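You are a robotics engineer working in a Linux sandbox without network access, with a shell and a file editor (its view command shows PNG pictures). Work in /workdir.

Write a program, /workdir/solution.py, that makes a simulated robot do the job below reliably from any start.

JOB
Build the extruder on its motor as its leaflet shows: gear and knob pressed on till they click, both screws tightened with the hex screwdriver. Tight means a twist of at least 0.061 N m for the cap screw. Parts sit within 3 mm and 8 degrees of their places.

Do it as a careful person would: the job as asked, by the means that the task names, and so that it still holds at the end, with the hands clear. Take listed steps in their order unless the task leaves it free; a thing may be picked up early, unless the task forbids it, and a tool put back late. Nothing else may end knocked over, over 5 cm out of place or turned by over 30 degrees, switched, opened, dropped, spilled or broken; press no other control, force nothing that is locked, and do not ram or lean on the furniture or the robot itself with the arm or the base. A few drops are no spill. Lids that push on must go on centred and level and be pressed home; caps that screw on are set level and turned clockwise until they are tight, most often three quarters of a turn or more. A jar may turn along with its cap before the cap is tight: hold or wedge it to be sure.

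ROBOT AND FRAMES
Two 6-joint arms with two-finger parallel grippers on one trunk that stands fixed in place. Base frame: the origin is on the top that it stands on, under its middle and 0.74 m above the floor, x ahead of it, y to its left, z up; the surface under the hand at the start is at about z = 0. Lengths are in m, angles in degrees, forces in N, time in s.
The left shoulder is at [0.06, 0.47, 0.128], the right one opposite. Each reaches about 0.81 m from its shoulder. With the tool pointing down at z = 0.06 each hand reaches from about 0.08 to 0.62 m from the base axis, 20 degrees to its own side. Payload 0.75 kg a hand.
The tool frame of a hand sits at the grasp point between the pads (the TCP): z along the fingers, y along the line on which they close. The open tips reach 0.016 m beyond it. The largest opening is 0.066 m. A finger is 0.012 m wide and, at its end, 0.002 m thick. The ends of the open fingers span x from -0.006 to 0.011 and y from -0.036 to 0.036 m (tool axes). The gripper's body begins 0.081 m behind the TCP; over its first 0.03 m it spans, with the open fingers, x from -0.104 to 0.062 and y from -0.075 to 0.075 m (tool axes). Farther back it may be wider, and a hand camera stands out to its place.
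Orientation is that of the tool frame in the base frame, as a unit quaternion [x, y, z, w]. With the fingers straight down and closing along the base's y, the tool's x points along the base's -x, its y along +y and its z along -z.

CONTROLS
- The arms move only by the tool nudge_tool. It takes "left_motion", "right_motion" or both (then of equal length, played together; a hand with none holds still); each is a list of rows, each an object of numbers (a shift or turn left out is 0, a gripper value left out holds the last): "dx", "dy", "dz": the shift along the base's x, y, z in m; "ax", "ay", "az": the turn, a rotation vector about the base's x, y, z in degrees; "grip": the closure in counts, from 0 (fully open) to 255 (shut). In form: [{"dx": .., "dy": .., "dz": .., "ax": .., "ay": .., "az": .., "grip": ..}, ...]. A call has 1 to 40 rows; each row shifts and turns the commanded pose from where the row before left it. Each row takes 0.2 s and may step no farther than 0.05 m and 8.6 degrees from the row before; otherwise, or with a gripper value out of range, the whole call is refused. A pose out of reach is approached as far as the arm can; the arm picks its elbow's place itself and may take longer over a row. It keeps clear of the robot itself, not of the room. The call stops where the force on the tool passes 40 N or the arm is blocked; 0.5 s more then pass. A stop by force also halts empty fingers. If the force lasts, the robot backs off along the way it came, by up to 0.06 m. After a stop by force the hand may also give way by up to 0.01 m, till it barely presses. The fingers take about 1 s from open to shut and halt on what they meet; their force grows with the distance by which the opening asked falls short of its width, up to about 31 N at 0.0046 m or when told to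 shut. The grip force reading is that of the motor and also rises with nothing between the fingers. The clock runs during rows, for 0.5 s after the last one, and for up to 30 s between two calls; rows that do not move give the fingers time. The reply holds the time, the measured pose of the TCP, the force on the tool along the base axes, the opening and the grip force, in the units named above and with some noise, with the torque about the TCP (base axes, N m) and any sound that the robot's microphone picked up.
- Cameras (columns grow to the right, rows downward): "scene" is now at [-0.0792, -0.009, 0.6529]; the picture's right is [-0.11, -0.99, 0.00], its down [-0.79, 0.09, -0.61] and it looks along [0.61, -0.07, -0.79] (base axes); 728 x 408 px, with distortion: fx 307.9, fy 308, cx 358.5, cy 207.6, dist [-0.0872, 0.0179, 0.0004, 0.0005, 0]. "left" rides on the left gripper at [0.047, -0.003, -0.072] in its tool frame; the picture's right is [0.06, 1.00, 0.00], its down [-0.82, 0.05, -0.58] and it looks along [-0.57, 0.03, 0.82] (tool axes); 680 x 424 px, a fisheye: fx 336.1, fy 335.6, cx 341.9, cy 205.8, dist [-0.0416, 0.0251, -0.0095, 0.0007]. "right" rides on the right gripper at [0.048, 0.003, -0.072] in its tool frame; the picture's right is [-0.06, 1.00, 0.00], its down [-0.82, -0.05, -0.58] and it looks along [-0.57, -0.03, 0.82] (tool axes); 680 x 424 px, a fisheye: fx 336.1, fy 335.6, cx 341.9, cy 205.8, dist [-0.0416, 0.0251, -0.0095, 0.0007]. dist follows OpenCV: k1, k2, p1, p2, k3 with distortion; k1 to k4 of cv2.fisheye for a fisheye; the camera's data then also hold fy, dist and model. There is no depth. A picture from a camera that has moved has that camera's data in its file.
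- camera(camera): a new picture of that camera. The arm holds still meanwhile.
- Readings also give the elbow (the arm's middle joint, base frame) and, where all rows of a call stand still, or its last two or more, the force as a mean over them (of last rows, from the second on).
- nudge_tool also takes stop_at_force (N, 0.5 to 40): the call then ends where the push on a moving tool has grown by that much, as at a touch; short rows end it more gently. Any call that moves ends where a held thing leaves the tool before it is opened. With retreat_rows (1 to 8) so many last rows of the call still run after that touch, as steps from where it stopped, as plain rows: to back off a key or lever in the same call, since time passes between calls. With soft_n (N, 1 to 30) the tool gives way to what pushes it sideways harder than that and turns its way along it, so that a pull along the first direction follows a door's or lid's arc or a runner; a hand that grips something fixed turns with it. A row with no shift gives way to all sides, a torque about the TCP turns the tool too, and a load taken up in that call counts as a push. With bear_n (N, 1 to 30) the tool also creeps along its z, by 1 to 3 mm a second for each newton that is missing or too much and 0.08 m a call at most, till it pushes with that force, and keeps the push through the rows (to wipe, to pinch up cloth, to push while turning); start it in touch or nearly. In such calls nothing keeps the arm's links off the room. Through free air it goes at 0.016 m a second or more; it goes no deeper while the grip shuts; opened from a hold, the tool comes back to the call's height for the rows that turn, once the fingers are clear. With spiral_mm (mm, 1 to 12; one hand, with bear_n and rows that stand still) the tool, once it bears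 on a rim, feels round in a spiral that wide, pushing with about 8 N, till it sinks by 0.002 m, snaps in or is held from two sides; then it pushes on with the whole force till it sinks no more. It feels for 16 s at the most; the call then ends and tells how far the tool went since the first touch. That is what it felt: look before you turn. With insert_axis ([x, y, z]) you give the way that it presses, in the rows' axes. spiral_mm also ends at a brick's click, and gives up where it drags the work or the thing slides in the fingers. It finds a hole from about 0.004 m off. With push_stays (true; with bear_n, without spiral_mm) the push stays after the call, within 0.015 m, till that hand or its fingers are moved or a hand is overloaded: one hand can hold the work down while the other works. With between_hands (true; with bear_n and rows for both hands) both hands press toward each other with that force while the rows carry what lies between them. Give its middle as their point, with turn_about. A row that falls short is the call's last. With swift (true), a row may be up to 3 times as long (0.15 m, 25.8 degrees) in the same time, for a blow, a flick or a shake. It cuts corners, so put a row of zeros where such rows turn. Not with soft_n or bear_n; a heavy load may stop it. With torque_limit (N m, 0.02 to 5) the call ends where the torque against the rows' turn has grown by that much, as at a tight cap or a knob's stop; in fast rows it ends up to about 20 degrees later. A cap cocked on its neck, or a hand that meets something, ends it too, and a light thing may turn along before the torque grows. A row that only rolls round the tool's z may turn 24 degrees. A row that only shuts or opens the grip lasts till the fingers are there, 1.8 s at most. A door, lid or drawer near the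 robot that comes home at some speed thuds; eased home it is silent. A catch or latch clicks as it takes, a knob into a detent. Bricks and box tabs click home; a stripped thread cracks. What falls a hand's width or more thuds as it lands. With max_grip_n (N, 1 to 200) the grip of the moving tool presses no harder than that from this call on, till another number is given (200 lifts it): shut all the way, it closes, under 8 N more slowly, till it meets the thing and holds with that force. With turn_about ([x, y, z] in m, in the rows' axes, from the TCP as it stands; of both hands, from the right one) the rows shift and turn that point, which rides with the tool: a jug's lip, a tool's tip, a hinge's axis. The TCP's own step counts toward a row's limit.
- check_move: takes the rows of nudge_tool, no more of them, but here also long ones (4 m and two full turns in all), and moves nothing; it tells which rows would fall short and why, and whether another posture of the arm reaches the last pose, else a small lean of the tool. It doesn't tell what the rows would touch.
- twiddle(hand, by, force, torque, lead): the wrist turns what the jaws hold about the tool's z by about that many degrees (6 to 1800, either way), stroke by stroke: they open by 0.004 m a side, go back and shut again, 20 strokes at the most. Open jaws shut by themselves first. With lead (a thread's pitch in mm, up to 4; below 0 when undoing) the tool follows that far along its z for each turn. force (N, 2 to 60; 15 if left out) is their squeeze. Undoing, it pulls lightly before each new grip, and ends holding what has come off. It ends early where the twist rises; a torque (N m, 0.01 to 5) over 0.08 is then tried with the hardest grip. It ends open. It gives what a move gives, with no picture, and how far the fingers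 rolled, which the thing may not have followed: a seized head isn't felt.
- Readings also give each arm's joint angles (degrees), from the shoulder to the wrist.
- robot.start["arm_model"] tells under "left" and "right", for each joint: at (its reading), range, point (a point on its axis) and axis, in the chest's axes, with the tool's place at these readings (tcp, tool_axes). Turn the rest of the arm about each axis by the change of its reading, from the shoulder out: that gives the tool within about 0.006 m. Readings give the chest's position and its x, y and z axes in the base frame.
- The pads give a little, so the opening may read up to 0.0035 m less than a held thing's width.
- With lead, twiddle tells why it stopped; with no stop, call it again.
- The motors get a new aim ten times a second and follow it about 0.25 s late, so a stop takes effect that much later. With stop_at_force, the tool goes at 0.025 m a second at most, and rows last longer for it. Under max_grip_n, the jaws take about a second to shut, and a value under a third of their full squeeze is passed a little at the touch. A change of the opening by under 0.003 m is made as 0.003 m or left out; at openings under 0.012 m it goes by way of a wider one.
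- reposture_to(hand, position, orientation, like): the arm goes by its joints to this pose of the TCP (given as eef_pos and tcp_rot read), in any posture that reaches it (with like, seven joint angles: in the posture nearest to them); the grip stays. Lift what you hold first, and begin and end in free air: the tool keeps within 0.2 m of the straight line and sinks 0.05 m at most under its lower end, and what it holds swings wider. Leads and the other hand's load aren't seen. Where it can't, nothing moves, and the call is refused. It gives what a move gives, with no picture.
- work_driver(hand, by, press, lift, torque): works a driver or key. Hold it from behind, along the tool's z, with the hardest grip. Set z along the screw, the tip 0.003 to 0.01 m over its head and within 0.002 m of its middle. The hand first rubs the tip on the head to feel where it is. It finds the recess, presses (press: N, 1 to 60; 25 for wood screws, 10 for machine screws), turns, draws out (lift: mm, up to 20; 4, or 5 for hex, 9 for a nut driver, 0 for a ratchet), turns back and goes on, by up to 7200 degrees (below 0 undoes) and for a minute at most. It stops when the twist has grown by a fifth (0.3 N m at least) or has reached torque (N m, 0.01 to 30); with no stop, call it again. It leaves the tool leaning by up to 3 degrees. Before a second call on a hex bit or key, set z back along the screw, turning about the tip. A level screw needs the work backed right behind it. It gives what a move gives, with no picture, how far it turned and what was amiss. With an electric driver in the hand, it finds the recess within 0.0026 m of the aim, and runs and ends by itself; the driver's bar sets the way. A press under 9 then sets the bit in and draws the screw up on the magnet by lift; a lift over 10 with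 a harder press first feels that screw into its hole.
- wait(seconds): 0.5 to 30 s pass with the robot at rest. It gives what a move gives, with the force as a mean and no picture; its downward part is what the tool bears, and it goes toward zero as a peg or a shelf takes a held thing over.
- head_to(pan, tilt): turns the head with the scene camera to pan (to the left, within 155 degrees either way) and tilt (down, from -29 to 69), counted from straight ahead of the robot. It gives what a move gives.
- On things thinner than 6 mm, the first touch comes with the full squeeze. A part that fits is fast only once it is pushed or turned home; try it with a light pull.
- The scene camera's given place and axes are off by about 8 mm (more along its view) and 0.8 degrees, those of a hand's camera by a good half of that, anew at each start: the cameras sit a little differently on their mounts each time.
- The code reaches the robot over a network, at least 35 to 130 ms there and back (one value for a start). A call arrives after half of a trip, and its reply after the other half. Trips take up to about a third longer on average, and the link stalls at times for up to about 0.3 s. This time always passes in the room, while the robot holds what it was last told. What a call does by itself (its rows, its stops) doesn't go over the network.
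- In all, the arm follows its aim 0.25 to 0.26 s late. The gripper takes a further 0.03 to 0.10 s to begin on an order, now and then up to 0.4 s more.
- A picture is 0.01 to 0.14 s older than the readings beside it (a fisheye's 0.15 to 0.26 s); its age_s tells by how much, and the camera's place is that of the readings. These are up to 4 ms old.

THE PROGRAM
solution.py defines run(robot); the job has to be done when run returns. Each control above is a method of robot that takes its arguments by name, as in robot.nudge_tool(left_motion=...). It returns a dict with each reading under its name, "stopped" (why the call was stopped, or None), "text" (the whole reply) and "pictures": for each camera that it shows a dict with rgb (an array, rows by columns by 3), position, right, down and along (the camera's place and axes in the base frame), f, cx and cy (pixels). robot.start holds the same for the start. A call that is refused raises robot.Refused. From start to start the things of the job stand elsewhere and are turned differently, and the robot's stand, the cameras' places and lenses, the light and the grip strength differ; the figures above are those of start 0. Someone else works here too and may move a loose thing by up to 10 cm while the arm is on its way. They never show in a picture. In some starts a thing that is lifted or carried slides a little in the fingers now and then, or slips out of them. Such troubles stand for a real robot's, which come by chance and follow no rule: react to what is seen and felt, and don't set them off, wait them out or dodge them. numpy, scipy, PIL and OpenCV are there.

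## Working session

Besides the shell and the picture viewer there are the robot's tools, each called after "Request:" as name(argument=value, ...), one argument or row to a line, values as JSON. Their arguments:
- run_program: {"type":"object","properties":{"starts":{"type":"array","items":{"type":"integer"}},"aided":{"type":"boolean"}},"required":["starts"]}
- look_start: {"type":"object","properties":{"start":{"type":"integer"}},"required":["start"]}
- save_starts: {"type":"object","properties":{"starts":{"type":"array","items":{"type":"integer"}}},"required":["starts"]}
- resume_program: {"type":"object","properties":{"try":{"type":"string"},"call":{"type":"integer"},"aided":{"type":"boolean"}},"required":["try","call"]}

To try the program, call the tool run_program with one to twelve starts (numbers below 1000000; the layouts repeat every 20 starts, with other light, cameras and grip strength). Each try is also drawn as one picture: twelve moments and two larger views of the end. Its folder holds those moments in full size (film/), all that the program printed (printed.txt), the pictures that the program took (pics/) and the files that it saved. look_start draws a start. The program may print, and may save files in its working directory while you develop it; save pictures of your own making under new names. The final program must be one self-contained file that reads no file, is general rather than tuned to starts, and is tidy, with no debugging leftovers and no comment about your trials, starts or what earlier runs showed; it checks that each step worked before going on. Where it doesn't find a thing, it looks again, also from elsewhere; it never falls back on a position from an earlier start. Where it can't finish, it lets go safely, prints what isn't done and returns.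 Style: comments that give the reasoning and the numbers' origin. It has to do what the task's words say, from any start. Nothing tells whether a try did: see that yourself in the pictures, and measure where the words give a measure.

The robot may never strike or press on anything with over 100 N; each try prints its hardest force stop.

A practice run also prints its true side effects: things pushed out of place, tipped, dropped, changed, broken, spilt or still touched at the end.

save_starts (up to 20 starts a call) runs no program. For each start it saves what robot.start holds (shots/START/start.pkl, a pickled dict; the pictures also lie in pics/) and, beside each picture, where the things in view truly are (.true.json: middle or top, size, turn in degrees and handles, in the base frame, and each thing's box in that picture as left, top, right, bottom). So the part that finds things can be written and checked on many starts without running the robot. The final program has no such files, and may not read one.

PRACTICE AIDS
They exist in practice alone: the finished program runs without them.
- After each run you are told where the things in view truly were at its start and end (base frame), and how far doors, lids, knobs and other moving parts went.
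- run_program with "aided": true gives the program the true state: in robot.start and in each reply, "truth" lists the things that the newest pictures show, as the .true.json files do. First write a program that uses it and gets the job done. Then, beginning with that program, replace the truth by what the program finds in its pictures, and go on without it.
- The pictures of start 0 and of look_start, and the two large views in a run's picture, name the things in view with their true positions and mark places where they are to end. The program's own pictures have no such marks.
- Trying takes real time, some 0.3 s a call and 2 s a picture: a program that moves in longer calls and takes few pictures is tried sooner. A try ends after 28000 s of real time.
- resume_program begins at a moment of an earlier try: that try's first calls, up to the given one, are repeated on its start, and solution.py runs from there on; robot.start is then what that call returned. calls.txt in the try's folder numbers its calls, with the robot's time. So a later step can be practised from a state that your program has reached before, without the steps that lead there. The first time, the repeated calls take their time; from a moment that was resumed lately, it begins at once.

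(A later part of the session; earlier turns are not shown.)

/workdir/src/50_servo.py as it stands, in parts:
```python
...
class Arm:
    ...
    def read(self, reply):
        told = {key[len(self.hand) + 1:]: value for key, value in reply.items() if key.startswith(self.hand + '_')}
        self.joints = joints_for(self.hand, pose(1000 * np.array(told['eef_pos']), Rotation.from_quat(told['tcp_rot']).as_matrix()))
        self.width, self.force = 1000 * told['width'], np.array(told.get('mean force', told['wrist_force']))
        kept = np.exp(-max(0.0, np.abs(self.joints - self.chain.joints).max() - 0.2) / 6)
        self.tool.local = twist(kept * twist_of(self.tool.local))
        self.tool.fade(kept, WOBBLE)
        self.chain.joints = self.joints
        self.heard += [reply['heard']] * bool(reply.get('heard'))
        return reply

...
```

```bash
cd /workdir; cat dev/70_old.py dev/wrap.py dev/t3.py dev/lib.py dev/show.py dev/lg.sh dev/res.py dev/exp6.py dev/aid.py
```

```text
# ---------------------------------------------------------------------------------------------
# Taking parts and putting them in
# ---------------------------------------------------------------------------------------------

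ROUND = 15      # a round part looks the same at any yaw; holds on it are tried in these steps


class Part(Thing):
    """A loose part. Its seat is a pose in its base's frame, and it meets its pin or hole so high
    above that. A hold is the point between the pads' middles, how far the fingertips reach past it,
    the yaw of the closing line and the part's width there."""

    def __init__(self, cell, name, shape, period, base, seat, entry, holds, drop=0.0, swing=0.0, **looks):
        super().__init__(cell.world, name, shape, period, play=(0.4, 0.4, 0.15, 0.2, 0.2, swing), **looks)
        self.base, self.seat, self.entry, self.holds, self.drop, self.seated = base, seat, entry, holds, drop, False
        cell.add(self)

    def turns(self, seated=False):
        """The turns that leave it looking the same. The spring may also go in rolled about its own axis."""
        rolls = (0, -8, -14) if seated and self.shape is SPRING else (0,)
        return [pose(rotation=turn((roll, 0, 0))) @ upright(0, 0, 0, yaw) for roll in rolls for yaw in range(0, 360, self.period)]


class Plan:
    """How to take a part: the fingertips' pose in its frame, and the turns about its own axis at
    which it is taken and put in."""

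    def __init__(self, cost, arm, hold, width, take, put):
        self.cost, self.arm, self.hold, self.width, self.take, self.put = cost, arm, hold, width, take, put


class Builder(Cell):
    def __init__(self, robot):
        super().__init__(robot)
        self.motor = motor = self.add(Thing(self.world, 'motor', MOTOR))
        self.leaflet = self.add(Thing(self.world, 'leaflet', LEAFLET))
        self.holder = self.add(Thing(self.world, 'holder', HOLDER))
        self.driver = Part(self, 'driver', DRIVER, 60, self.holder, pose((0, 0, 3.3)), 39.8, [((0, 0, 92), 14, 90, 24.2)], drop=1, least=0.33)
        self.body = body = Part(self, 'body', BODY, 360, motor, pose((0, 0, PLATE)), SHAFT - PLATE,
                                [((-23.3, 0, 14), 8, 0, 58.8), ((-23.3, -17, 15), 6, 90, 12.3)], swing=1.2)
        self.bush = Part(self, 'bush', BUSH, ROUND, motor, pose((HOLE, -HOLE, FLOOR)), PIN - FLOOR, [((0, 0, 11), 6, 0, 11.2)], least=0.42)
        self.lever = lever = Part(self, 'lever', LEVER, 360, motor, upright(HOLE, -HOLE, FLOOR, 0.5), 16.1,
                                  [((0, 0, 10), 2.6, 90, 18.2), ((0, 42, 8), 4, 90, 11.9)], swing=2.5)
        self.spring = Part(self, 'spring', SPRING, 180, body, pose((4.8, 21.3, 11.1)), 11.7, [((0, 0, 0), 2, 0, 11.0)],
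                           drop=2.5, swing=2.0, rest=5.45, least=0.33)
        self.gear = Part(self, 'gear', GEAR, ROUND, motor, pose((0, 0, FLOOR + 1.4)), SHAFT - FLOOR - 1.4, [((0, 0, 11), 3.5, 0, 18.2)], drop=2, least=0.3)
        self.bearing = Part(self, 'bearing', BEARING, ROUND, lever, pose((-23.5, 2.6, 6.3)), 9.1, [((0, 0, 5), 2.3, 0, 22.4)], drop=3.7)
        self.cover = Part(self, 'cover', COVER, 360, motor, pose((0, 0, WALL)), SHAFT - WALL,
                          [((16.9, 9, 10.5), 4, 0, 29.5), ((16.9, 14, 10.5), 4, 90, 5.9)], swing=1.2)
        self.screws = [Part(self, 'screw', SCREW, ROUND, motor, pose((-HOLE, side * HOLE, PLATE)), LID - PLATE,
                            [((0, 0, 33), 4.5, 0, 7.7)], drop=3, least=0.3) for side in (-1, 1)]
        self.knob = Part(self, 'knob', KNOB, ROUND, motor, pose((0, 0, LID + 0.5)), SHAFT - LID - 0.5, [((0, 0, 10), 3, 0, 27.8)], drop=2, least=0.25)

    def marks(self):
        """What shows best where the assembly is."""
        return [self.motor] + [part for part in (self.cover, self.body, self.lever) if part.seated]

    def jostle(self):
        """After a touch the seated parts may lie anywhere in their play."""
        for part in self.things:
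            if getattr(part, 'seated', False):
                part.fade(0.6, part.play)

    def observe(self, arm, things):
        """Takes a picture and learns from it about these things. Gives those that it bore out."""
        view = self.look(arm)
        return [thing for thing in things if self.measure(view, thing)]

    def calibrate(self, arm):
        """Looks at the motor from several sides, which shows how the joints and the camera's mount err."""
        for distance, yaw, lean in ((155, 0, 0), (125, -70, 0), (125, 70, 0), (115, 0, 35)):
            tips = self.viewpoint(arm, moved(self.motor.at, (0, 0, 45)), distance, yaw, lean)
            self.travel(arm, arm.tips, tips)
            view = arm.picture()
            at = inverse(arm.camera.at) @ arm.tips.at
            starts = [pose(depth * unit(at[:3, 3])) @ at for depth in (0, -4, 4, -8, 8)]
            fit = view.find(finger_edges(arm.width), starts, np.linalg.inv(self.world.doubt(arm.tips, arm.camera) + 0.04 * np.eye(6)), 40)
            note('   fingers', fit.score)
            if fit.score > 0.75:
                self.world.learn(arm.tips, arm.camera, fit)
            arm.mask_fingers(view)
            self.measure(view, self.motor)

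    # Planning a hold

    def awkward(self, arm, tips, width, but, rise=0.0):
        """The cost of having the fingers there at that opening, and of coming down from so much higher."""
        cost = max(strain(arm.hand, raised(tips, z) @ inverse(TIPS)) for z in (0, rise))
        if cost < np.inf:
            points = moved(tips, hand_points(width))
            # The fingertips are placed within a millimetre or two, the hand's body less well.
            margins = 0.04 * length(points - tips[:3, 3])
            room = self.clearance(points, but, margins)
            cost += np.inf if room < -0.5 or (points[:, 2] - margins).min() < 0.5 else 6 / (room + 1) ** 2
        return cost

    def plans(self, part, goal, rise):
        for arm, (rank, (point, depth, yaw, width)), lean in product(self.arms, enumerate(part.holds), (0, 12, -12, 24, -24, 36)):
            for flip in (0, 180)[:1 + (part.period == 360)]:
                hold = hand_pose(point, yaw + flip, lean) @ pose((0, 0, depth))
                ends = []
                for at, opening, height, turns in ((part.at, min(width + 12, OPEN), 40, part.turns()), (goal, width + 3, rise, part.turns(True))):
                    costs = [self.awkward(arm, at @ t @ hold, opening, [part], height) for t in turns]
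                    ends.append((min(costs), turns[np.argmin(costs)]))
                yield Plan(ends[0][0] + ends[1][0] + 0.7 * rank + (lean / 20) ** 2, arm, hold, width, ends[0][1], ends[1][1])

    # Taking

    def take(self, part, plan):
        arm = plan.arm
        for other in self.arms:
            if other is not arm:
                self.park(other)
        part.local = part.local @ plan.take
        top = part.shape.corners[:, 2].max() - plan.hold[2, 3] + 7
        self.travel(arm, arm.tips, raised(part.at @ plan.hold, top + 25))
        arm.open_to(min(plan.width + 12, OPEN))
        if part not in self.observe(arm, [self.holder] * (part.parent is self.holder) + [part]):
            return False
        arm.move(arm.tips, raised(part.at @ plan.hold, top + 3))
        arm.settle(arm.tips, raised(part.at @ plan.hold, top), 1.0)
        if part not in self.observe(arm, [self.holder] * (part.parent is self.holder) + [part]):
            return False
        for gain in (0.7, 0.5, 0.5):
            goal = part.at @ plan.hold
            miss = arm.stroke(arm.tips, goal, min(top + 4, 25))
            off = twist_of(inverse(goal) @ arm.tips.at)
            if np.all(np.abs(off[:3]) < (1.3, 1.6, 1.0)):
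                break
            arm.lead = arm.lead + gain * miss
        self.observe(arm, [part])
        off = twist_of(inverse(part.at @ plan.hold) @ arm.tips.at)
        arm.open_to(0)
        note('took', part.name, off, 'width', arm.width)
        if not -4 < arm.width - plan.width < 2:
            return False
        # The squeeze centres the part and sets it square to the pads.
        arm.grip.put(arm.tips, np.eye(4), (0.6, 0.25, 0.5, 0.5, 1.2, 0.5))
        stuck = part.parent is self.holder
        part.put(arm.grip, inverse(plan.hold @ twist(off * (1, 0, 1, 0, 1, 0))), np.zeros(6))
        arm.load = part
        arm.rise(50 if stuck else 25)
        self.observe(arm, [part])
        note('held', twist_of(arm.grip.local), arm.width)
        return True

    # Putting in

    def insert(self, part, plan):
        arm = plan.arm
        seat = lambda height: raised(part.base.at @ part.seat @ plan.put, height)
        marks = [self.holder] if part is self.driver else self.marks()
        self.travel(arm, part, seat(max(part.entry + 15, (SHAFT + 8 - seat(0)[2, 3]) * (part is not self.driver))))
        arm.grip.loosen((0.3, 0.05, 0.3, 0.1, 0.7, 0.1))
        if marks[0] not in self.observe(arm, marks + [part]):
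            # A broad part hides the motor, which is then seen past its side.
            aside = min((pose(side * arm.tips.at[:3, 1]) @ part.at for side in (60, -60)),
                        key=lambda at: stretch(arm.hand, at @ plan.hold))
            arm.move(part, aside)
            self.observe(arm, marks + [part])
            arm.move(part, seat(part.entry + 15))
        arm.move(part, seat(part.entry + 8))
        arm.settle(part, seat(part.entry + 2.5), 1.0)
        for attempt in range(10):
            self.observe(arm, marks + [part])
            note('grip', twist_of(arm.grip.local), 'doubt', np.sqrt(np.diag(self.world.doubt(part, part.base))))
            arm.settle(part, seat(part.entry + 3), 0.35 if part.shape is SCREW else 0.6)
            left = self.lower(arm, part, seat(part.drop)[2, 3])
            note('lowered', twist_of(inverse(seat(0)) @ part.at))
            self.jostle()
            if left < min(4.0, part.entry - part.drop - 3):
                break
            arm.move(part, raised(part.at, (seat(part.entry + 5) - part.at)[2, 3]), 4)
            arm.grip.loosen((0.15, 0.03, 0.15, 0.1, 2.0, 0.1))
            arm.stroke(part, seat(part.entry + 3), 8)
        else:
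            return False
        arm.open_to(plan.width + 3)
        arm.load = None
        part.put(part.base, part.seat @ plan.put, np.add(part.play, (0, 0, 0.7, 0, 0, 0)))
        part.seated = part is not self.driver
        arm.rise(max(35, part.shape.corners[:, 2].max() - plan.hold[2, 3] + 15))
        arm.open_to(OPEN)
        seen = self.observe(arm, marks + [part])
        note('placed', part.name, part in seen, twist_of(inverse(part.seat) @ part.local @ inverse(plan.put)))
        return True

    def lower(self, arm, frame, level):
        """Goes straight down in short steps till the frame is at that level or meets something, which
        shows as lag and a growing push. Gives how far above the level it ended."""
        aimed, push = frame.at[2, 3], 0.0
        while frame.at[2, 3] > level + 0.6 and aimed > level - 3:
            step = min(3.2, max(aimed - level, 1.5))
            push, aimed = 0.8 * push + arm.sink(frame, step), aimed - step
            if push > 4 and frame.at[2, 3] - aimed > 1.5 or frame.at[2, 3] - aimed > 6:
                break
        note('  lower', frame.at[2, 3] - level, 'lag', frame.at[2, 3] - aimed, 'push', push)
        return frame.at[2, 3] - level

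    def reach_for(self, point, yaws, width, depth=0.0):
        """The arm, and the pose of its fingertips in the motor's frame, best suited to work at that point."""
        options = [(arm, hand_pose(point, yaw, lean) @ pose((0, 0, depth))) for arm in self.arms for yaw in yaws for lean in (0, 12, -12, 24, -24)]
        arm, hold = min(options, key=lambda option: (tilt_of(option[1] @ DOWN) / 12) ** 2
                        + self.awkward(option[0], raised(self.motor.at @ option[1], 4), width, [], 40))
        for other in self.arms:
            if other is not arm:
                self.park(other)
        self.travel(arm, arm.tips, raised(self.motor.at @ hold, 45))
        return arm, hold

    def press(self, part):
        """Pushes on the part's top with the fingertips either side of the shaft, till it clicks."""
        arm, hold = self.reach_for((0, 0, part.seat[2, 3] + 14), range(0, 360, 15), 11.5)
        for force in (18, 24, 30):
            arm.open_to(OPEN)
            self.observe(arm, self.marks() + [part])
            note('before press', twist_of(part.local))
            arm.open_to(11.5)
            arm.settle(arm.tips, raised(self.motor.at @ hold, 22), 0.8)
            self.lower(arm, arm.tips, (self.motor.at @ hold)[2, 3] + 1)
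            reply = arm.read(self.robot.nudge_tool(**{arm.hand + '_motion': [{}] * 8}, bear_n=force, insert_axis=[0, 0, -1]))
            note('pressed', force, twist_of(inverse(self.motor.at @ hold) @ arm.tips.at), arm.force, reply.get('heard'))
            arm.back_off(45)
            self.jostle()
            if reply.get('heard'):
                return True
        return False

    def squeeze(self, parts, point, yaw, width, good):
        """Shuts the fingers on the parts, centred on where they belong, till they are seen to lie well."""
        arm, hold = self.reach_for(point, (yaw, yaw + 180), min(width + 30, OPEN), 5)
        arm.open_to(min(width + 30, OPEN))
        for attempt in range(4):
            seen = self.observe(arm, self.marks())
            note('squeeze?', [twist_of(p.local)[[0, 1, 5]] for p in parts], [p.name for p in seen])
            if attempt and good():
                return True
            arm.move(arm.tips, raised(self.motor.at @ hold, 20))
            arm.settle(arm.tips, raised(self.motor.at @ hold, 17), 1.0)
            arm.move(arm.tips, self.motor.at @ hold, 4)
            arm.settle(arm.tips, self.motor.at @ hold, 0.45, 5)
            arm.open_to(width - 2.5)
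            note('squeezed', arm.width, twist_of(inverse(self.motor.at @ hold) @ arm.tips.at))
            arm.open_to(min(width + 30, OPEN))
            arm.rise(45)
            for part in parts:
                part.put(part.base, part.seat, part.play)
        return False

    def straighten_lever(self):
        good = lambda: abs(yaw_of(self.lever.local) - yaw_of(self.lever.seat)) < 2.2
        return good() or self.squeeze([self.lever], moved(self.lever.seat, (0, 59, 10)), 90, 11.9, good)

    def hole_errors(self):
        """How far the screw holes in the body and the cover lie from the motor's."""
        holes = np.array([(-HOLE, HOLE, 0), (-HOLE, -HOLE, 0)])
        return np.array([length((moved(part.local, holes) - holes)[:, :2]) for part in (self.body, self.cover)])

    def square_up(self):
        """Body and cover are equally wide, so one squeeze across both lines up their screw holes."""
        return self.squeeze([self.body, self.cover], (-14, 0, WALL - 3), 0, 58.8, lambda: self.hole_errors().max() < 0.8)

    def tighten(self, arm, screw):
        driver = self.driver
        away = screw.at[:3, 3] - SHOULDERS[arm.hand]
        yaw = np.degrees(np.arctan2(away[1], away[0])) - yaw_of(arm.tips.at @ DOWN) + yaw_of(driver.at)
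        over = lambda height: upright(*moved(screw.at, (0, 0, 35 + height)), yaw)
        self.travel(arm, driver, over(25))
        arm.grip.loosen((0.3, 0.05, 0.3, 0.3, 0.7, 0.1))
        self.observe(arm, self.marks() + [screw, driver])
        arm.move(driver, over(10))
        arm.settle(driver, over(6), 1.0)
        self.observe(arm, self.marks() + [screw, driver])
        arm.settle(driver, over(5), 0.7)
        note('driver grip', twist_of(arm.grip.local), 'stretch', stretch(arm.hand, arm.chain.at), arm.joints)
        note('on axis', (inverse(arm.chain.at) @ driver.at)[:3, 2:].T, arm.width)
        checkpoint(self, f'over{self.screws.index(screw)}')
        for _ in range(4):
            reply = arm.read(self.robot.work_driver(hand=arm.hand, by=3600, press=10, lift=5, torque=0.1))
            note('driven', (driver.at - over(0))[:3, 3], tilt_of(driver.at))
            note('on axis', (inverse(arm.chain.at) @ driver.at)[:3, 2:].T, arm.width)
            self.observe(arm, [])
            if reply['stopped']:
                break
        arm.back_off(25)
        screw.local = raised(screw.local, -5.1)
        screw.loosen((0.3, 0.3, 2, 0, 0, 0))
        self.observe(arm, self.marks() + [screw])
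        note('screw at', screw.local[:3, 3])


# ---- development wrapper ----
import pickle, sys, time
np.set_printoptions(precision=2, suppress=True, linewidth=200)
LOG, SHOTS, CLOCK = [], [], [0.0, 0, 0]
def note(*a):
    LOG.append(f'[{CLOCK[1]:3d} t{CLOCK[0]:.0f} p{CLOCK[2]}] ' + ' '.join(f'{x:.2f}' if isinstance(x, float) else str(x) for x in a))
class Rec:
    def __init__(s, robot): s.r, s.log = robot, []; s.start = robot.start; s.Refused = robot.Refused; s.truth = robot.start.get('truth')
    def __getstate__(s): return {}
    def __getattr__(s, n):
        if n.startswith('__'): raise AttributeError(n)
        def f(**kw):
            r = getattr(s.r, n)(**kw); CLOCK[1] += 1; CLOCK[0] = r.get('time', CLOCK[0]); CLOCK[2] += n == 'camera'
            s.log.append((n, kw, {k: v for k, v in r.items() if k != 'pictures'}))
            if r.get('truth'): s.truth = r['truth']
            extra = [l for l in r.get('text', '').split('\n') if not l.startswith(('time', 'left', 'right', 'chest', 'head')) and l]
            if n != 'camera' and (extra or r.get('stopped')): note('  !', n, r.get('stopped'), '|', ' / '.join(extra)[:400])
            return r
        return f
_search = Cell.search
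def search(self, view, thing):
    before = inverse(view.camera.at) @ thing.at
    fit = _search(self, view, thing)
    d = pose(rotation=thing.at[:3, :3]); off = twist_of(d @ inverse(before) @ fit.at @ inverse(d))
    note('   see', thing.name, fit.score, fit.count, off)
    SHOTS.append(dict(pic=CLOCK[2], name=thing.name, fit=fit.at, score=fit.score, count=fit.count, before=before, camera=view.camera.at,
                      free=np.packbits(view.free), all={t.name: inverse(view.camera.at) @ t.at for t in self.things if t.known},
                      held=[a.load.name for a in self.arms if a.load]))
    return fit
Cell.search = search
def finish(robot):
    open('log.txt', 'w').write('\n'.join(LOG) + '\n'); pickle.dump((robot.log, SHOTS), open('log.pkl', 'wb'))
CHECKS = {}
def checkpoint(cell, name):
    fr = cell.world.frames; ix = lambda f: None if f is None else fr.index(f)
    skip = ('world', 'parent', 'slot', 'shape', 'base', 'seat', 'entry', 'holds', 'drop', 'least', 'play', 'period', 'name', 'hand', 'rest', 'rests', 'colour', 'looks')
    CHECKS[name] = pickle.dumps(dict(call=CLOCK[1], cov=cell.world.cov, frames=[(ix(f.parent), {k: v for k, v in f.__dict__.items() if k not in skip}) for f in fr],
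        arms=[({k: getattr(a, k) for k in ('joints', 'width', 'force', 'command', 'lead', 'way', 'moves')}, ix(a.load)) for a in cell.arms],
        extra={k: v for k, v in cell.__dict__.items() if isinstance(v, (np.ndarray, float, int))},
        start={k: v if k != 'pictures' else {c: dict(p, rgb=np.zeros((8, 8, 3), np.uint8)) for c, p in v.items()} for k, v in cell.robot.start.items() if k != 'truth'}))
    note('CHECKPOINT', name)
def restore(robot):
    import base64, zlib
    st = pickle.loads(zlib.decompress(base64.b64decode(STATE))); robot.start = st['start']; CLOCK[1] = st['call']
    cell = Builder(robot); fr = cell.world.frames; cell.world.cov = st['cov']; cell.__dict__.update(st['extra'])
    for f, (p, d) in zip(fr, st['frames']): f.parent = None if p is None else fr[p]; f.__dict__.update(d)
    for a, (d, l) in zip(cell.arms, st['arms']): a.__dict__.update(d); a.load = None if l is None else fr[l]
    return cell
STATE = None
def finish(robot):
    open('log.txt', 'w').write('\n'.join(LOG) + '\n'); pickle.dump((robot.log, SHOTS), open('log.pkl', 'wb')); pickle.dump(CHECKS, open('checks.pkl', 'wb'))
from lib import *
note=lambda *a: print('   ',*a) if V else None
V=0
class R: pass
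N=dict(body='extruder body', bush='pivot bush', lever='tension lever', spring='pressure spring', gear='drive gear', bearing='idler bearing', cover='extruder cover', knob='feed knob')
ims=[]
for s in map(int,sys.argv[1:]):
    r=R(); r.start=pickle.load(open(f'../shots/{s}/start.pkl','rb')); k=Kit(r); t=time.time()
    k.scene=View(r.start['pictures']['scene'],k.eye); k.head.local=k.scene.told
    T={t['name']:1000*np.array(t['centre']) for t in (lambda j: j if isinstance(j,list) else j['things'])(json.load(open(f'../shots/{s}/pics/000_scene.true.json')))}
    try: k.find_fixture(k.motor); k.find_fixture(k.holder)
    except Setback as e: print(s,e); continue
    k.driver.put(k.holder,k.driver.seat,np.zeros(6)); k.driver.known=True
    C=Chart(k.scene,k.known()); out=[]
    for a,n in N.items():
        sp=C.spots(getattr(k,a))
        if n in T:
            d=[length(p-T[n][:2]) for p in sp]; out.append(f'{a} {np.argmin(d)}/{len(d)}:{min(d):.0f}' if d and min(d)<35 else f'{a} MISS')
    print(s,twist_of(k.motor.at)[[0,1,5]].round(),twist_of(k.holder.at)[[0,1,5]].round(),' '.join(out),round(time.time()-t))
    D=C.distances(); H=(D<0).sum(-1); im=np.uint8(np.clip(128+100*np.stack([C.tint[...,2]+C.tint[...,1],C.tint[...,2],C.tint[...,2]+C.tint[...,0]],-1),0,255))
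    ims.append(cv2.resize(np.hstack([im[::-1,::-1],np.uint8(np.where(H>0,60+14*H,0))[::-1,::-1,None].repeat(3,2)]),None,fx=.5,fy=.5,interpolation=cv2.INTER_AREA))
grid(ims[:8],2)
import glob, json, pickle, sys, os, time
for f in sorted(glob.glob('/workdir/src/*.py')):
    exec(compile(open(f).read(), f, 'exec'))
np.set_printoptions(precision=2, suppress=True, linewidth=180)
def loadpic(path):
    path = path.replace('.png', '')
    d = json.load(open(path + '.json')); d['rgb'] = cv2.imread(path + '.png')[..., ::-1].copy(); return d
def runpics(run): return [f for f in sorted(glob.glob(f'/workdir/runs/{run}*/pics/*.png'), key=lambda f: int(os.path.basename(f).split('_')[0])) if not os.path.basename(f).startswith('000')]
def draw(v, items, k=3, size=None, gain=1.3, centre=None, others=()):
    pts = [v.outline(s, at, [o for o in list(items) + list(others) if o[1] is not at])[1] for s, at in items]
    allp = np.concatenate(pts) if pts else np.zeros((0, 2))
    c = centre if centre is not None else ((allp.min(0) + allp.max(0)) / 2 if len(allp) else v.centre)
    size = size or 480 // k
    o = np.round(np.array(c) - size / 2).astype(int)
    im = cv2.copyMakeBorder(v.rgb, 400, 400, 400, 400, cv2.BORDER_CONSTANT)[o[1] + 400:o[1] + 400 + size, o[0] + 400:o[0] + 400 + size]
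    im = cv2.resize((255 * (im / 255.) ** (1 / gain)).astype(np.uint8), None, fx=k, fy=k, interpolation=cv2.INTER_CUBIC)
    for p, col in zip(pts, [(0, 255, 0), (255, 0, 255), (0, 255, 255), (255, 255, 0), (255, 128, 0)] * 4):
        for q in p: cv2.circle(im, tuple(np.round(((q - o + 0.5) * k - 0.5) * 16).astype(int)), 14, col, -1, cv2.LINE_AA, 4)
    return np.ascontiguousarray(im[::-1, ::-1, ::-1] if v.fisheye else im[..., ::-1])
def label(im, s): cv2.putText(im, str(s), (4, 16), 0, 0.5, (0, 255, 255), 1, cv2.LINE_AA); return im
def grid(ims, cols, out='/workdir/dev/a.png'):
    ims = list(ims)
    while len(ims) % cols: ims.append(np.zeros_like(ims[0]))
    cv2.imwrite(out, np.vstack([np.hstack(ims[i:i + cols]) for i in range(0, len(ims), cols)]))
def pri(*s): return np.diag(1/np.square(np.array(s,float)))
from lib import *
exec(open('/workdir/dev/wrap.py').read().split('_search')[0])
SH=dict(motor=MOTOR,body=BODY,bush=BUSH,lever=LEVER,spring=SPRING,gear=GEAR,bearing=BEARING,cover=COVER,screw=SCREW,knob=KNOB,driver=DRIVER,holder=HOLDER,leaflet=LEAFLET)
def shots(run):
    log,S=pickle.load(open(f'/workdir/runs/{run}/log.pkl','rb')); return runpics(run),S
def view_of(P,s):
    v=View(loadpic(P[s['pic']-1])); v.free=np.unpackbits(s['free'])[:v.free.size].reshape(v.free.shape); return v
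if __name__=='__main__':
    P,S=shots(sys.argv[1]); ims=[]
    for a in sys.argv[2:]:
        n,name,k=(a.split(':')+['',''])[:3]; k=int(k or 2); ss=[s for s in S if s['pic']==int(n)]
        if not ss: ims.append(label(draw(View(loadpic(P[int(n)-1])),[],k=k,size=360//k,centre=(340,170)),a)); continue
        last={s['name']:s for s in ss}; v=view_of(P,ss[0]); m=[s for s in last.values() if s['name']==name] or ss[-1:]
        c=v.project(moved(m[0]['fit'],SH[m[0]['name']].middle))
        ims.append(label(draw(v,[(SH[s['name']],s['fit']) for s in m+[s for s in last.values() if s is not m[0]]],k=k,size=360//k,centre=np.clip(c,0,v.size)),f"{n} {m[0]['name']} {m[0]['score']:.2f}"))
    grid(ims,min(len(ims),3))
#!/bin/bash
# compact log: no per-fit lines
grep -v '  see \|fingers' /workdir/runs/$1/log.txt | sed 's/  */ /g; s/\[ /[/g' | sed -E "s/^\[[0-9]+ t[0-9]+ (p[0-9]+)\]/\1/; s/(\.[0-9])[0-9]/\1/g" | cut -c1-${2:-150}
import pickle,sys,base64,zlib
C=pickle.load(open(f'/workdir/runs/{sys.argv[1]}/checks.pkl','rb'))
if len(sys.argv)<3: print({k:pickle.loads(v)['call'] for k,v in C.items()})
else:
    open('/workdir/dev/state.py','w').write(f"STATE = {base64.b64encode(zlib.compress(C[sys.argv[2]]))!r}\n"); print('call',pickle.loads(C[sys.argv[2]])['call'])
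def go(robot):
    if STATE: cell = restore(robot)
    else:
        cell = Builder(robot); from_truth(cell, robot.start['truth'])
        for arm in cell.arms: cell.park(arm)
        for arm in cell.arms[::-1]:
            cell.calibrate(arm); cell.park(arm)
    def do(part):
        plan = min(cell.plans(part, raised(part.base.at @ part.seat, part.drop), part.entry + 15), key=lambda p: p.cost)
        note('PLAN', part.name, plan.arm.hand, plan.cost, 'lean', tilt_of(plan.hold @ DOWN), yaw_of(plan.take), yaw_of(plan.put))
        if plan.cost == np.inf or not cell.take(part, plan) or not cell.insert(part, plan): raise RuntimeError('failed ' + part.name)
    if not STATE:
        for part in (cell.body, cell.bush, cell.lever, cell.spring, cell.gear, cell.bearing, cell.cover):
            if cell.lever.seated: cell.straighten_lever()
            do(part)
            if part is cell.gear: cell.press(part)
        cell.square_up()
        for part in cell.screws: do(part)
        checkpoint(cell, 'screws')
    arm = cell.arms[0]; d = cell.driver
    d.loosen((.5, .5, 0, 1, 1, 0))
    point, depth, yaw, width = d.holds[0]; hold = hand_pose(point, yaw, 0) @ pose((TIPS[0, 3], 0, depth))
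    t = min(d.turns(), key=lambda t: cell.awkward(arm, d.at @ t @ hold, 36, [d], 100))
    plan = Plan(0, arm, hold, width, t, upright(0, 0, 0, yaw_of(d.local @ t)))
    if not cell.take(d, plan): raise RuntimeError('driver')
    for screw in cell.screws: cell.tighten(arm, screw)
    cell.insert(d, plan)
    checkpoint(cell, 'tight')
    do(cell.knob); cell.press(cell.knob)
    for arm in cell.arms: cell.park(arm)

NAMES = dict(body='extruder body', bush='pivot bush', lever='tension lever', spring='pressure spring', gear='drive gear', bearing='idler bearing', cover='extruder cover', knob='feed knob')
def from_truth(cell, truth):
    T = lambda n: [t for t in truth if t['name'] == n]
    d = 1000 * np.array(T('hex screwdriver')[0]['centre'])
    cell.motor.stand(d[0] - 53, d[1] + 251, 0, 6, 2)
    cell.holder.stand(d[0] + 2, d[1] + 1, 0, 6, 2)
    cell.driver.put(cell.holder, upright(0, 0, 3.3, 0), (.5, .5, .3, 1.5, 1.5, 15)); cell.driver.known = True
    for s, y in zip(cell.screws, SOCKETS): s.put(cell.holder, pose((0, y, 4)), (.3, .3, .2, 1, 1, 0)); s.known = True
    t = T('extruder leaflet')[0]
    cell.leaflet.stand(*moved(upright(*1000 * np.array(t['centre']), t['yaw'] + 90), (-96.5, 0, 0))[:2], t['yaw'] + 90, 6, 2)
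    for k, n in NAMES.items():
        for t in T(n):
            at = upright(*1000 * np.array(t['centre'][:2]), 0, t['yaw'] + 90)
            getattr(cell, k).stand(*moved(at, (10.4, -29, 0) if k == 'lever' else (0, 0, 0))[:2], t['yaw'] + 90, 5, 4)
def run(robot):
    robot = Rec(robot)
    try: go(robot)
    finally: finish(robot)
```

```bash
cd /workdir; python3 - <<'E'
p='src/50_servo.py'; s=open(p).read()
s=s.replace("""        self.heard += [reply['heard']] * bool(reply.get('heard'))
""","""        if reply.get('heard'):
            self.heard.append(reply['heard'])
""")
open(p,'w').write(s)
E
cd dev; time python3 t3.py 2 3 7 8 9 11 12 15 0 1 4 5 6 10 13 14 16 17 18 19
```

```text
Traceback (most recent call last):
  File "/workdir/dev/t3.py", line 11, in <module>
    try: k.find_fixture(k.motor); k.find_fixture(k.holder)
         ~~~~~~~~~~~~~~^^^^^^^^^
  File "/workdir/src/65_kit.py", line 69, in find_fixture
    note('fixture', thing.name, np.sort([lead[0] for lead in leads])[::-1][:6], twist_of(self.eye.at @ at))
    ^^^^
NameError: name 'note' is not defined. Did you mean: 'None'?

real	0m11.847s
user	0m11.938s
sys	0m0.059s
```

```bash
cd /workdir/dev; cat >> lib.py <<'E'
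VERBOSE=[0]
def note(*a):
    if VERBOSE[0]: print('   ',*(f'{x:.2f}' if isinstance(x,float) else x for x in a))
E
sed -i '/^note=lambda/d; s/^V=0/VERBOSE[0]=int(os.environ.get("V",0))/' t3.py
time V=1 python3 t3.py 2 3 7 8
```

```text
    fixture motor [0.84 0.78 0.54 0.53 0.38 0.37] [351.55 -33.16  -7.3    0.02  -0.22  -0.69]
    fixture holder [0.83 0.41 0.33 0.3  0.28 0.25] [ 399.91 -282.66   -1.38    0.12    0.02   -0.39]
2 [351. -33.  -1.] [ 400. -283.   -0.] body 0/3:11 bush 2/6:12 lever 0/2:18 spring 1/6:10 gear 0/6:11 bearing MISS cover 0/5:10 knob 0/2:17 19
    fixture motor [0.85 0.79 0.49 0.48 0.47 0.47] [334.34  77.84  -7.89  -0.1    0.29   0.39]
    fixture holder [0.84 0.47 0.44 0.36 0.3  0.29] [ 386.16 -170.53   -1.62   -0.08    0.18    0.19]
3 [335.  78.   0.] [ 386. -170.    0.] body 0/1:12 bush 0/6:12 lever 0/2:3 spring 1/6:13 gear 0/6:12 bearing 1/6:18 cover 0/2:16 knob 0/1:11 21
    fixture motor [0.85 0.78 0.53 0.53 0.51 0.5 ] [342.73 -65.71  14.29   0.02  -0.22   1.04]
    fixture holder [0.84 0.49 0.45 0.32 0.32 0.32] [ 398.84 -313.81   18.79    0.02   -0.36    0.88]
7 [343. -66.   1.] [ 399. -314.    1.] body 0/1:28 bush 2/6:14 lever 0/2:27 spring 0/6:22 gear 0/6:25 bearing 3/6:15 cover 0/6:15 knob 0/1:20 21
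    fixture motor [0.83 0.77 0.52 0.5  0.35 0.34] [337.46 -46.75   9.09  -0.43  -0.4   -0.9 ]
    fixture holder [0.84 0.46 0.3  0.29 0.28 0.21] [ 387.82 -296.77   13.43    0.01   -0.26   -0.53]
8 [337. -46.  -1.] [ 388. -297.   -1.] body 0/1:16 bush 0/6:16 lever 0/1:8 spring 2/6:20 gear 1/6:26 bearing MISS cover 0/6:20 knob 0/1:17 19
real	1m19.498s
user	1m19.128s
sys	0m0.177s
```

```bash
cd /workdir/dev; cp a.png a1.png; (python3 t3.py 9 11 12 15 0 1 4 5 > r1.txt; cp a.png a2.png) & python3 t3.py 6 10 13 14 16 17 18 19 > r2.txt; wait; cat r1.txt r2.txt
```

```text
9 [350.  69.   0.] [ 403. -180.    0.] body 0/2:14 bush 5/6:15 lever 1/2:18 spring 2/6:12 gear 0/6:19 bearing MISS cover 0/6:7 knob 0/1:12 20
11 [302.  23.   0.] [ 355. -226.    0.] body 0/1:11 bush MISS lever 0/2:20 spring 1/6:12 gear 0/6:14 bearing 3/6:11 cover 0/6:11 knob 0/1:14 20
12 [287.  13.   0.] [ 337. -236.    0.] body 0/1:12 bush 4/6:10 lever 1/2:8 spring 1/6:15 gear 0/6:9 bearing 1/6:10 cover 0/6:18 knob 0/1:11 18
15 [337. -21.  -0.] [ 390. -270.   -1.] body 0/2:11 bush 2/6:10 lever 0/1:3 spring 1/6:14 gear 0/6:12 bearing 4/6:12 cover 0/6:11 knob 0/1:10 20
0 [273. -81.  -0.] [ 324. -330.   -0.] body 0/2:10 bush 2/6:12 lever 0/1:23 spring 1/6:13 gear 0/6:11 bearing MISS cover 0/6:12 knob 0/1:16 19
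1 [345. -87.  -1.] [ 393. -337.   -1.] body 0/2:14 bush 3/6:6 lever 0/1:6 spring 1/6:6 gear 0/6:11 bearing 0/6:6 cover 0/6:7 knob 0/1:7 19
4 [296. -24.   0.] [ 349. -273.    0.] body 0/1:18 bush MISS lever 0/2:25 spring 1/6:9 gear 0/6:14 bearing 4/6:9 cover 0/5:12 knob 0/1:8 22
5 [333. -13.  -0.] [ 385. -261.   -1.] body 0/2:21 bush 3/6:20 lever 0/1:20 spring 1/6:22 gear 0/6:22 bearing 5/6:19 cover 0/6:20 knob 0/1:20 19
6 [298.  22.   1.] [467. 454. -64.] body 0/2:9 bush 1/6:14 lever 0/2:2 spring 1/6:12 gear 0/6:7 bearing 4/6:7 cover 0/6:12 knob 0/1:11 17
10 [342. -82.  -0.] [ 392. -331.   -1.] body 0/1:10 bush 4/6:5 lever 0/1:4 spring 1/6:8 gear 0/6:7 bearing 4/6:1 cover 0/6:14 knob 0/1:8 18
13 [344. -29.   1.] [ 396. -276.    0.] body 0/1:16 bush MISS lever 0/1:16 spring 0/6:14 gear MISS bearing 3/6:7 cover 0/6:6 knob 0/1:9 15
14 [ 293. -138.    1.] [ 350. -386.    1.] body 0/2:9 bush 2/6:10 lever 0/3:11 spring 1/6:5 gear 0/6:11 bearing 2/6:5 cover 0/6:10 knob 0/1:11 21
16 [300.  29.   1.] [ 353. -219.    0.] body 0/1:11 bush 2/6:10 lever 0/2:4 spring 1/6:11 gear 0/6:13 bearing 1/6:13 cover 0/6:8 knob 0/1:10 20
17 [295. -76.   0.] [ 345. -323.   -0.] body 0/1:3 bush 2/6:10 lever 0/1:12 spring 1/6:7 gear MISS bearing 4/6:11 cover 0/6:7 knob 0/1:8 19
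18 [346. -37.  -0.] [ 397. -286.   -0.] body 0/2:21 bush 2/6:21 lever 0/2:24 spring 1/6:21 gear 0/6:18 bearing 5/6:17 cover 0/5:21 knob 0/1:25 21
19 [ 290. -120.    0.] [ 343. -367.   -0.] body 0/2:12 bush 0/6:15 lever 0/3:17 spring 2/6:10 gear 1/6:13 bearing 1/6:11 cover 0/5:12 knob 0/1:9 19
```

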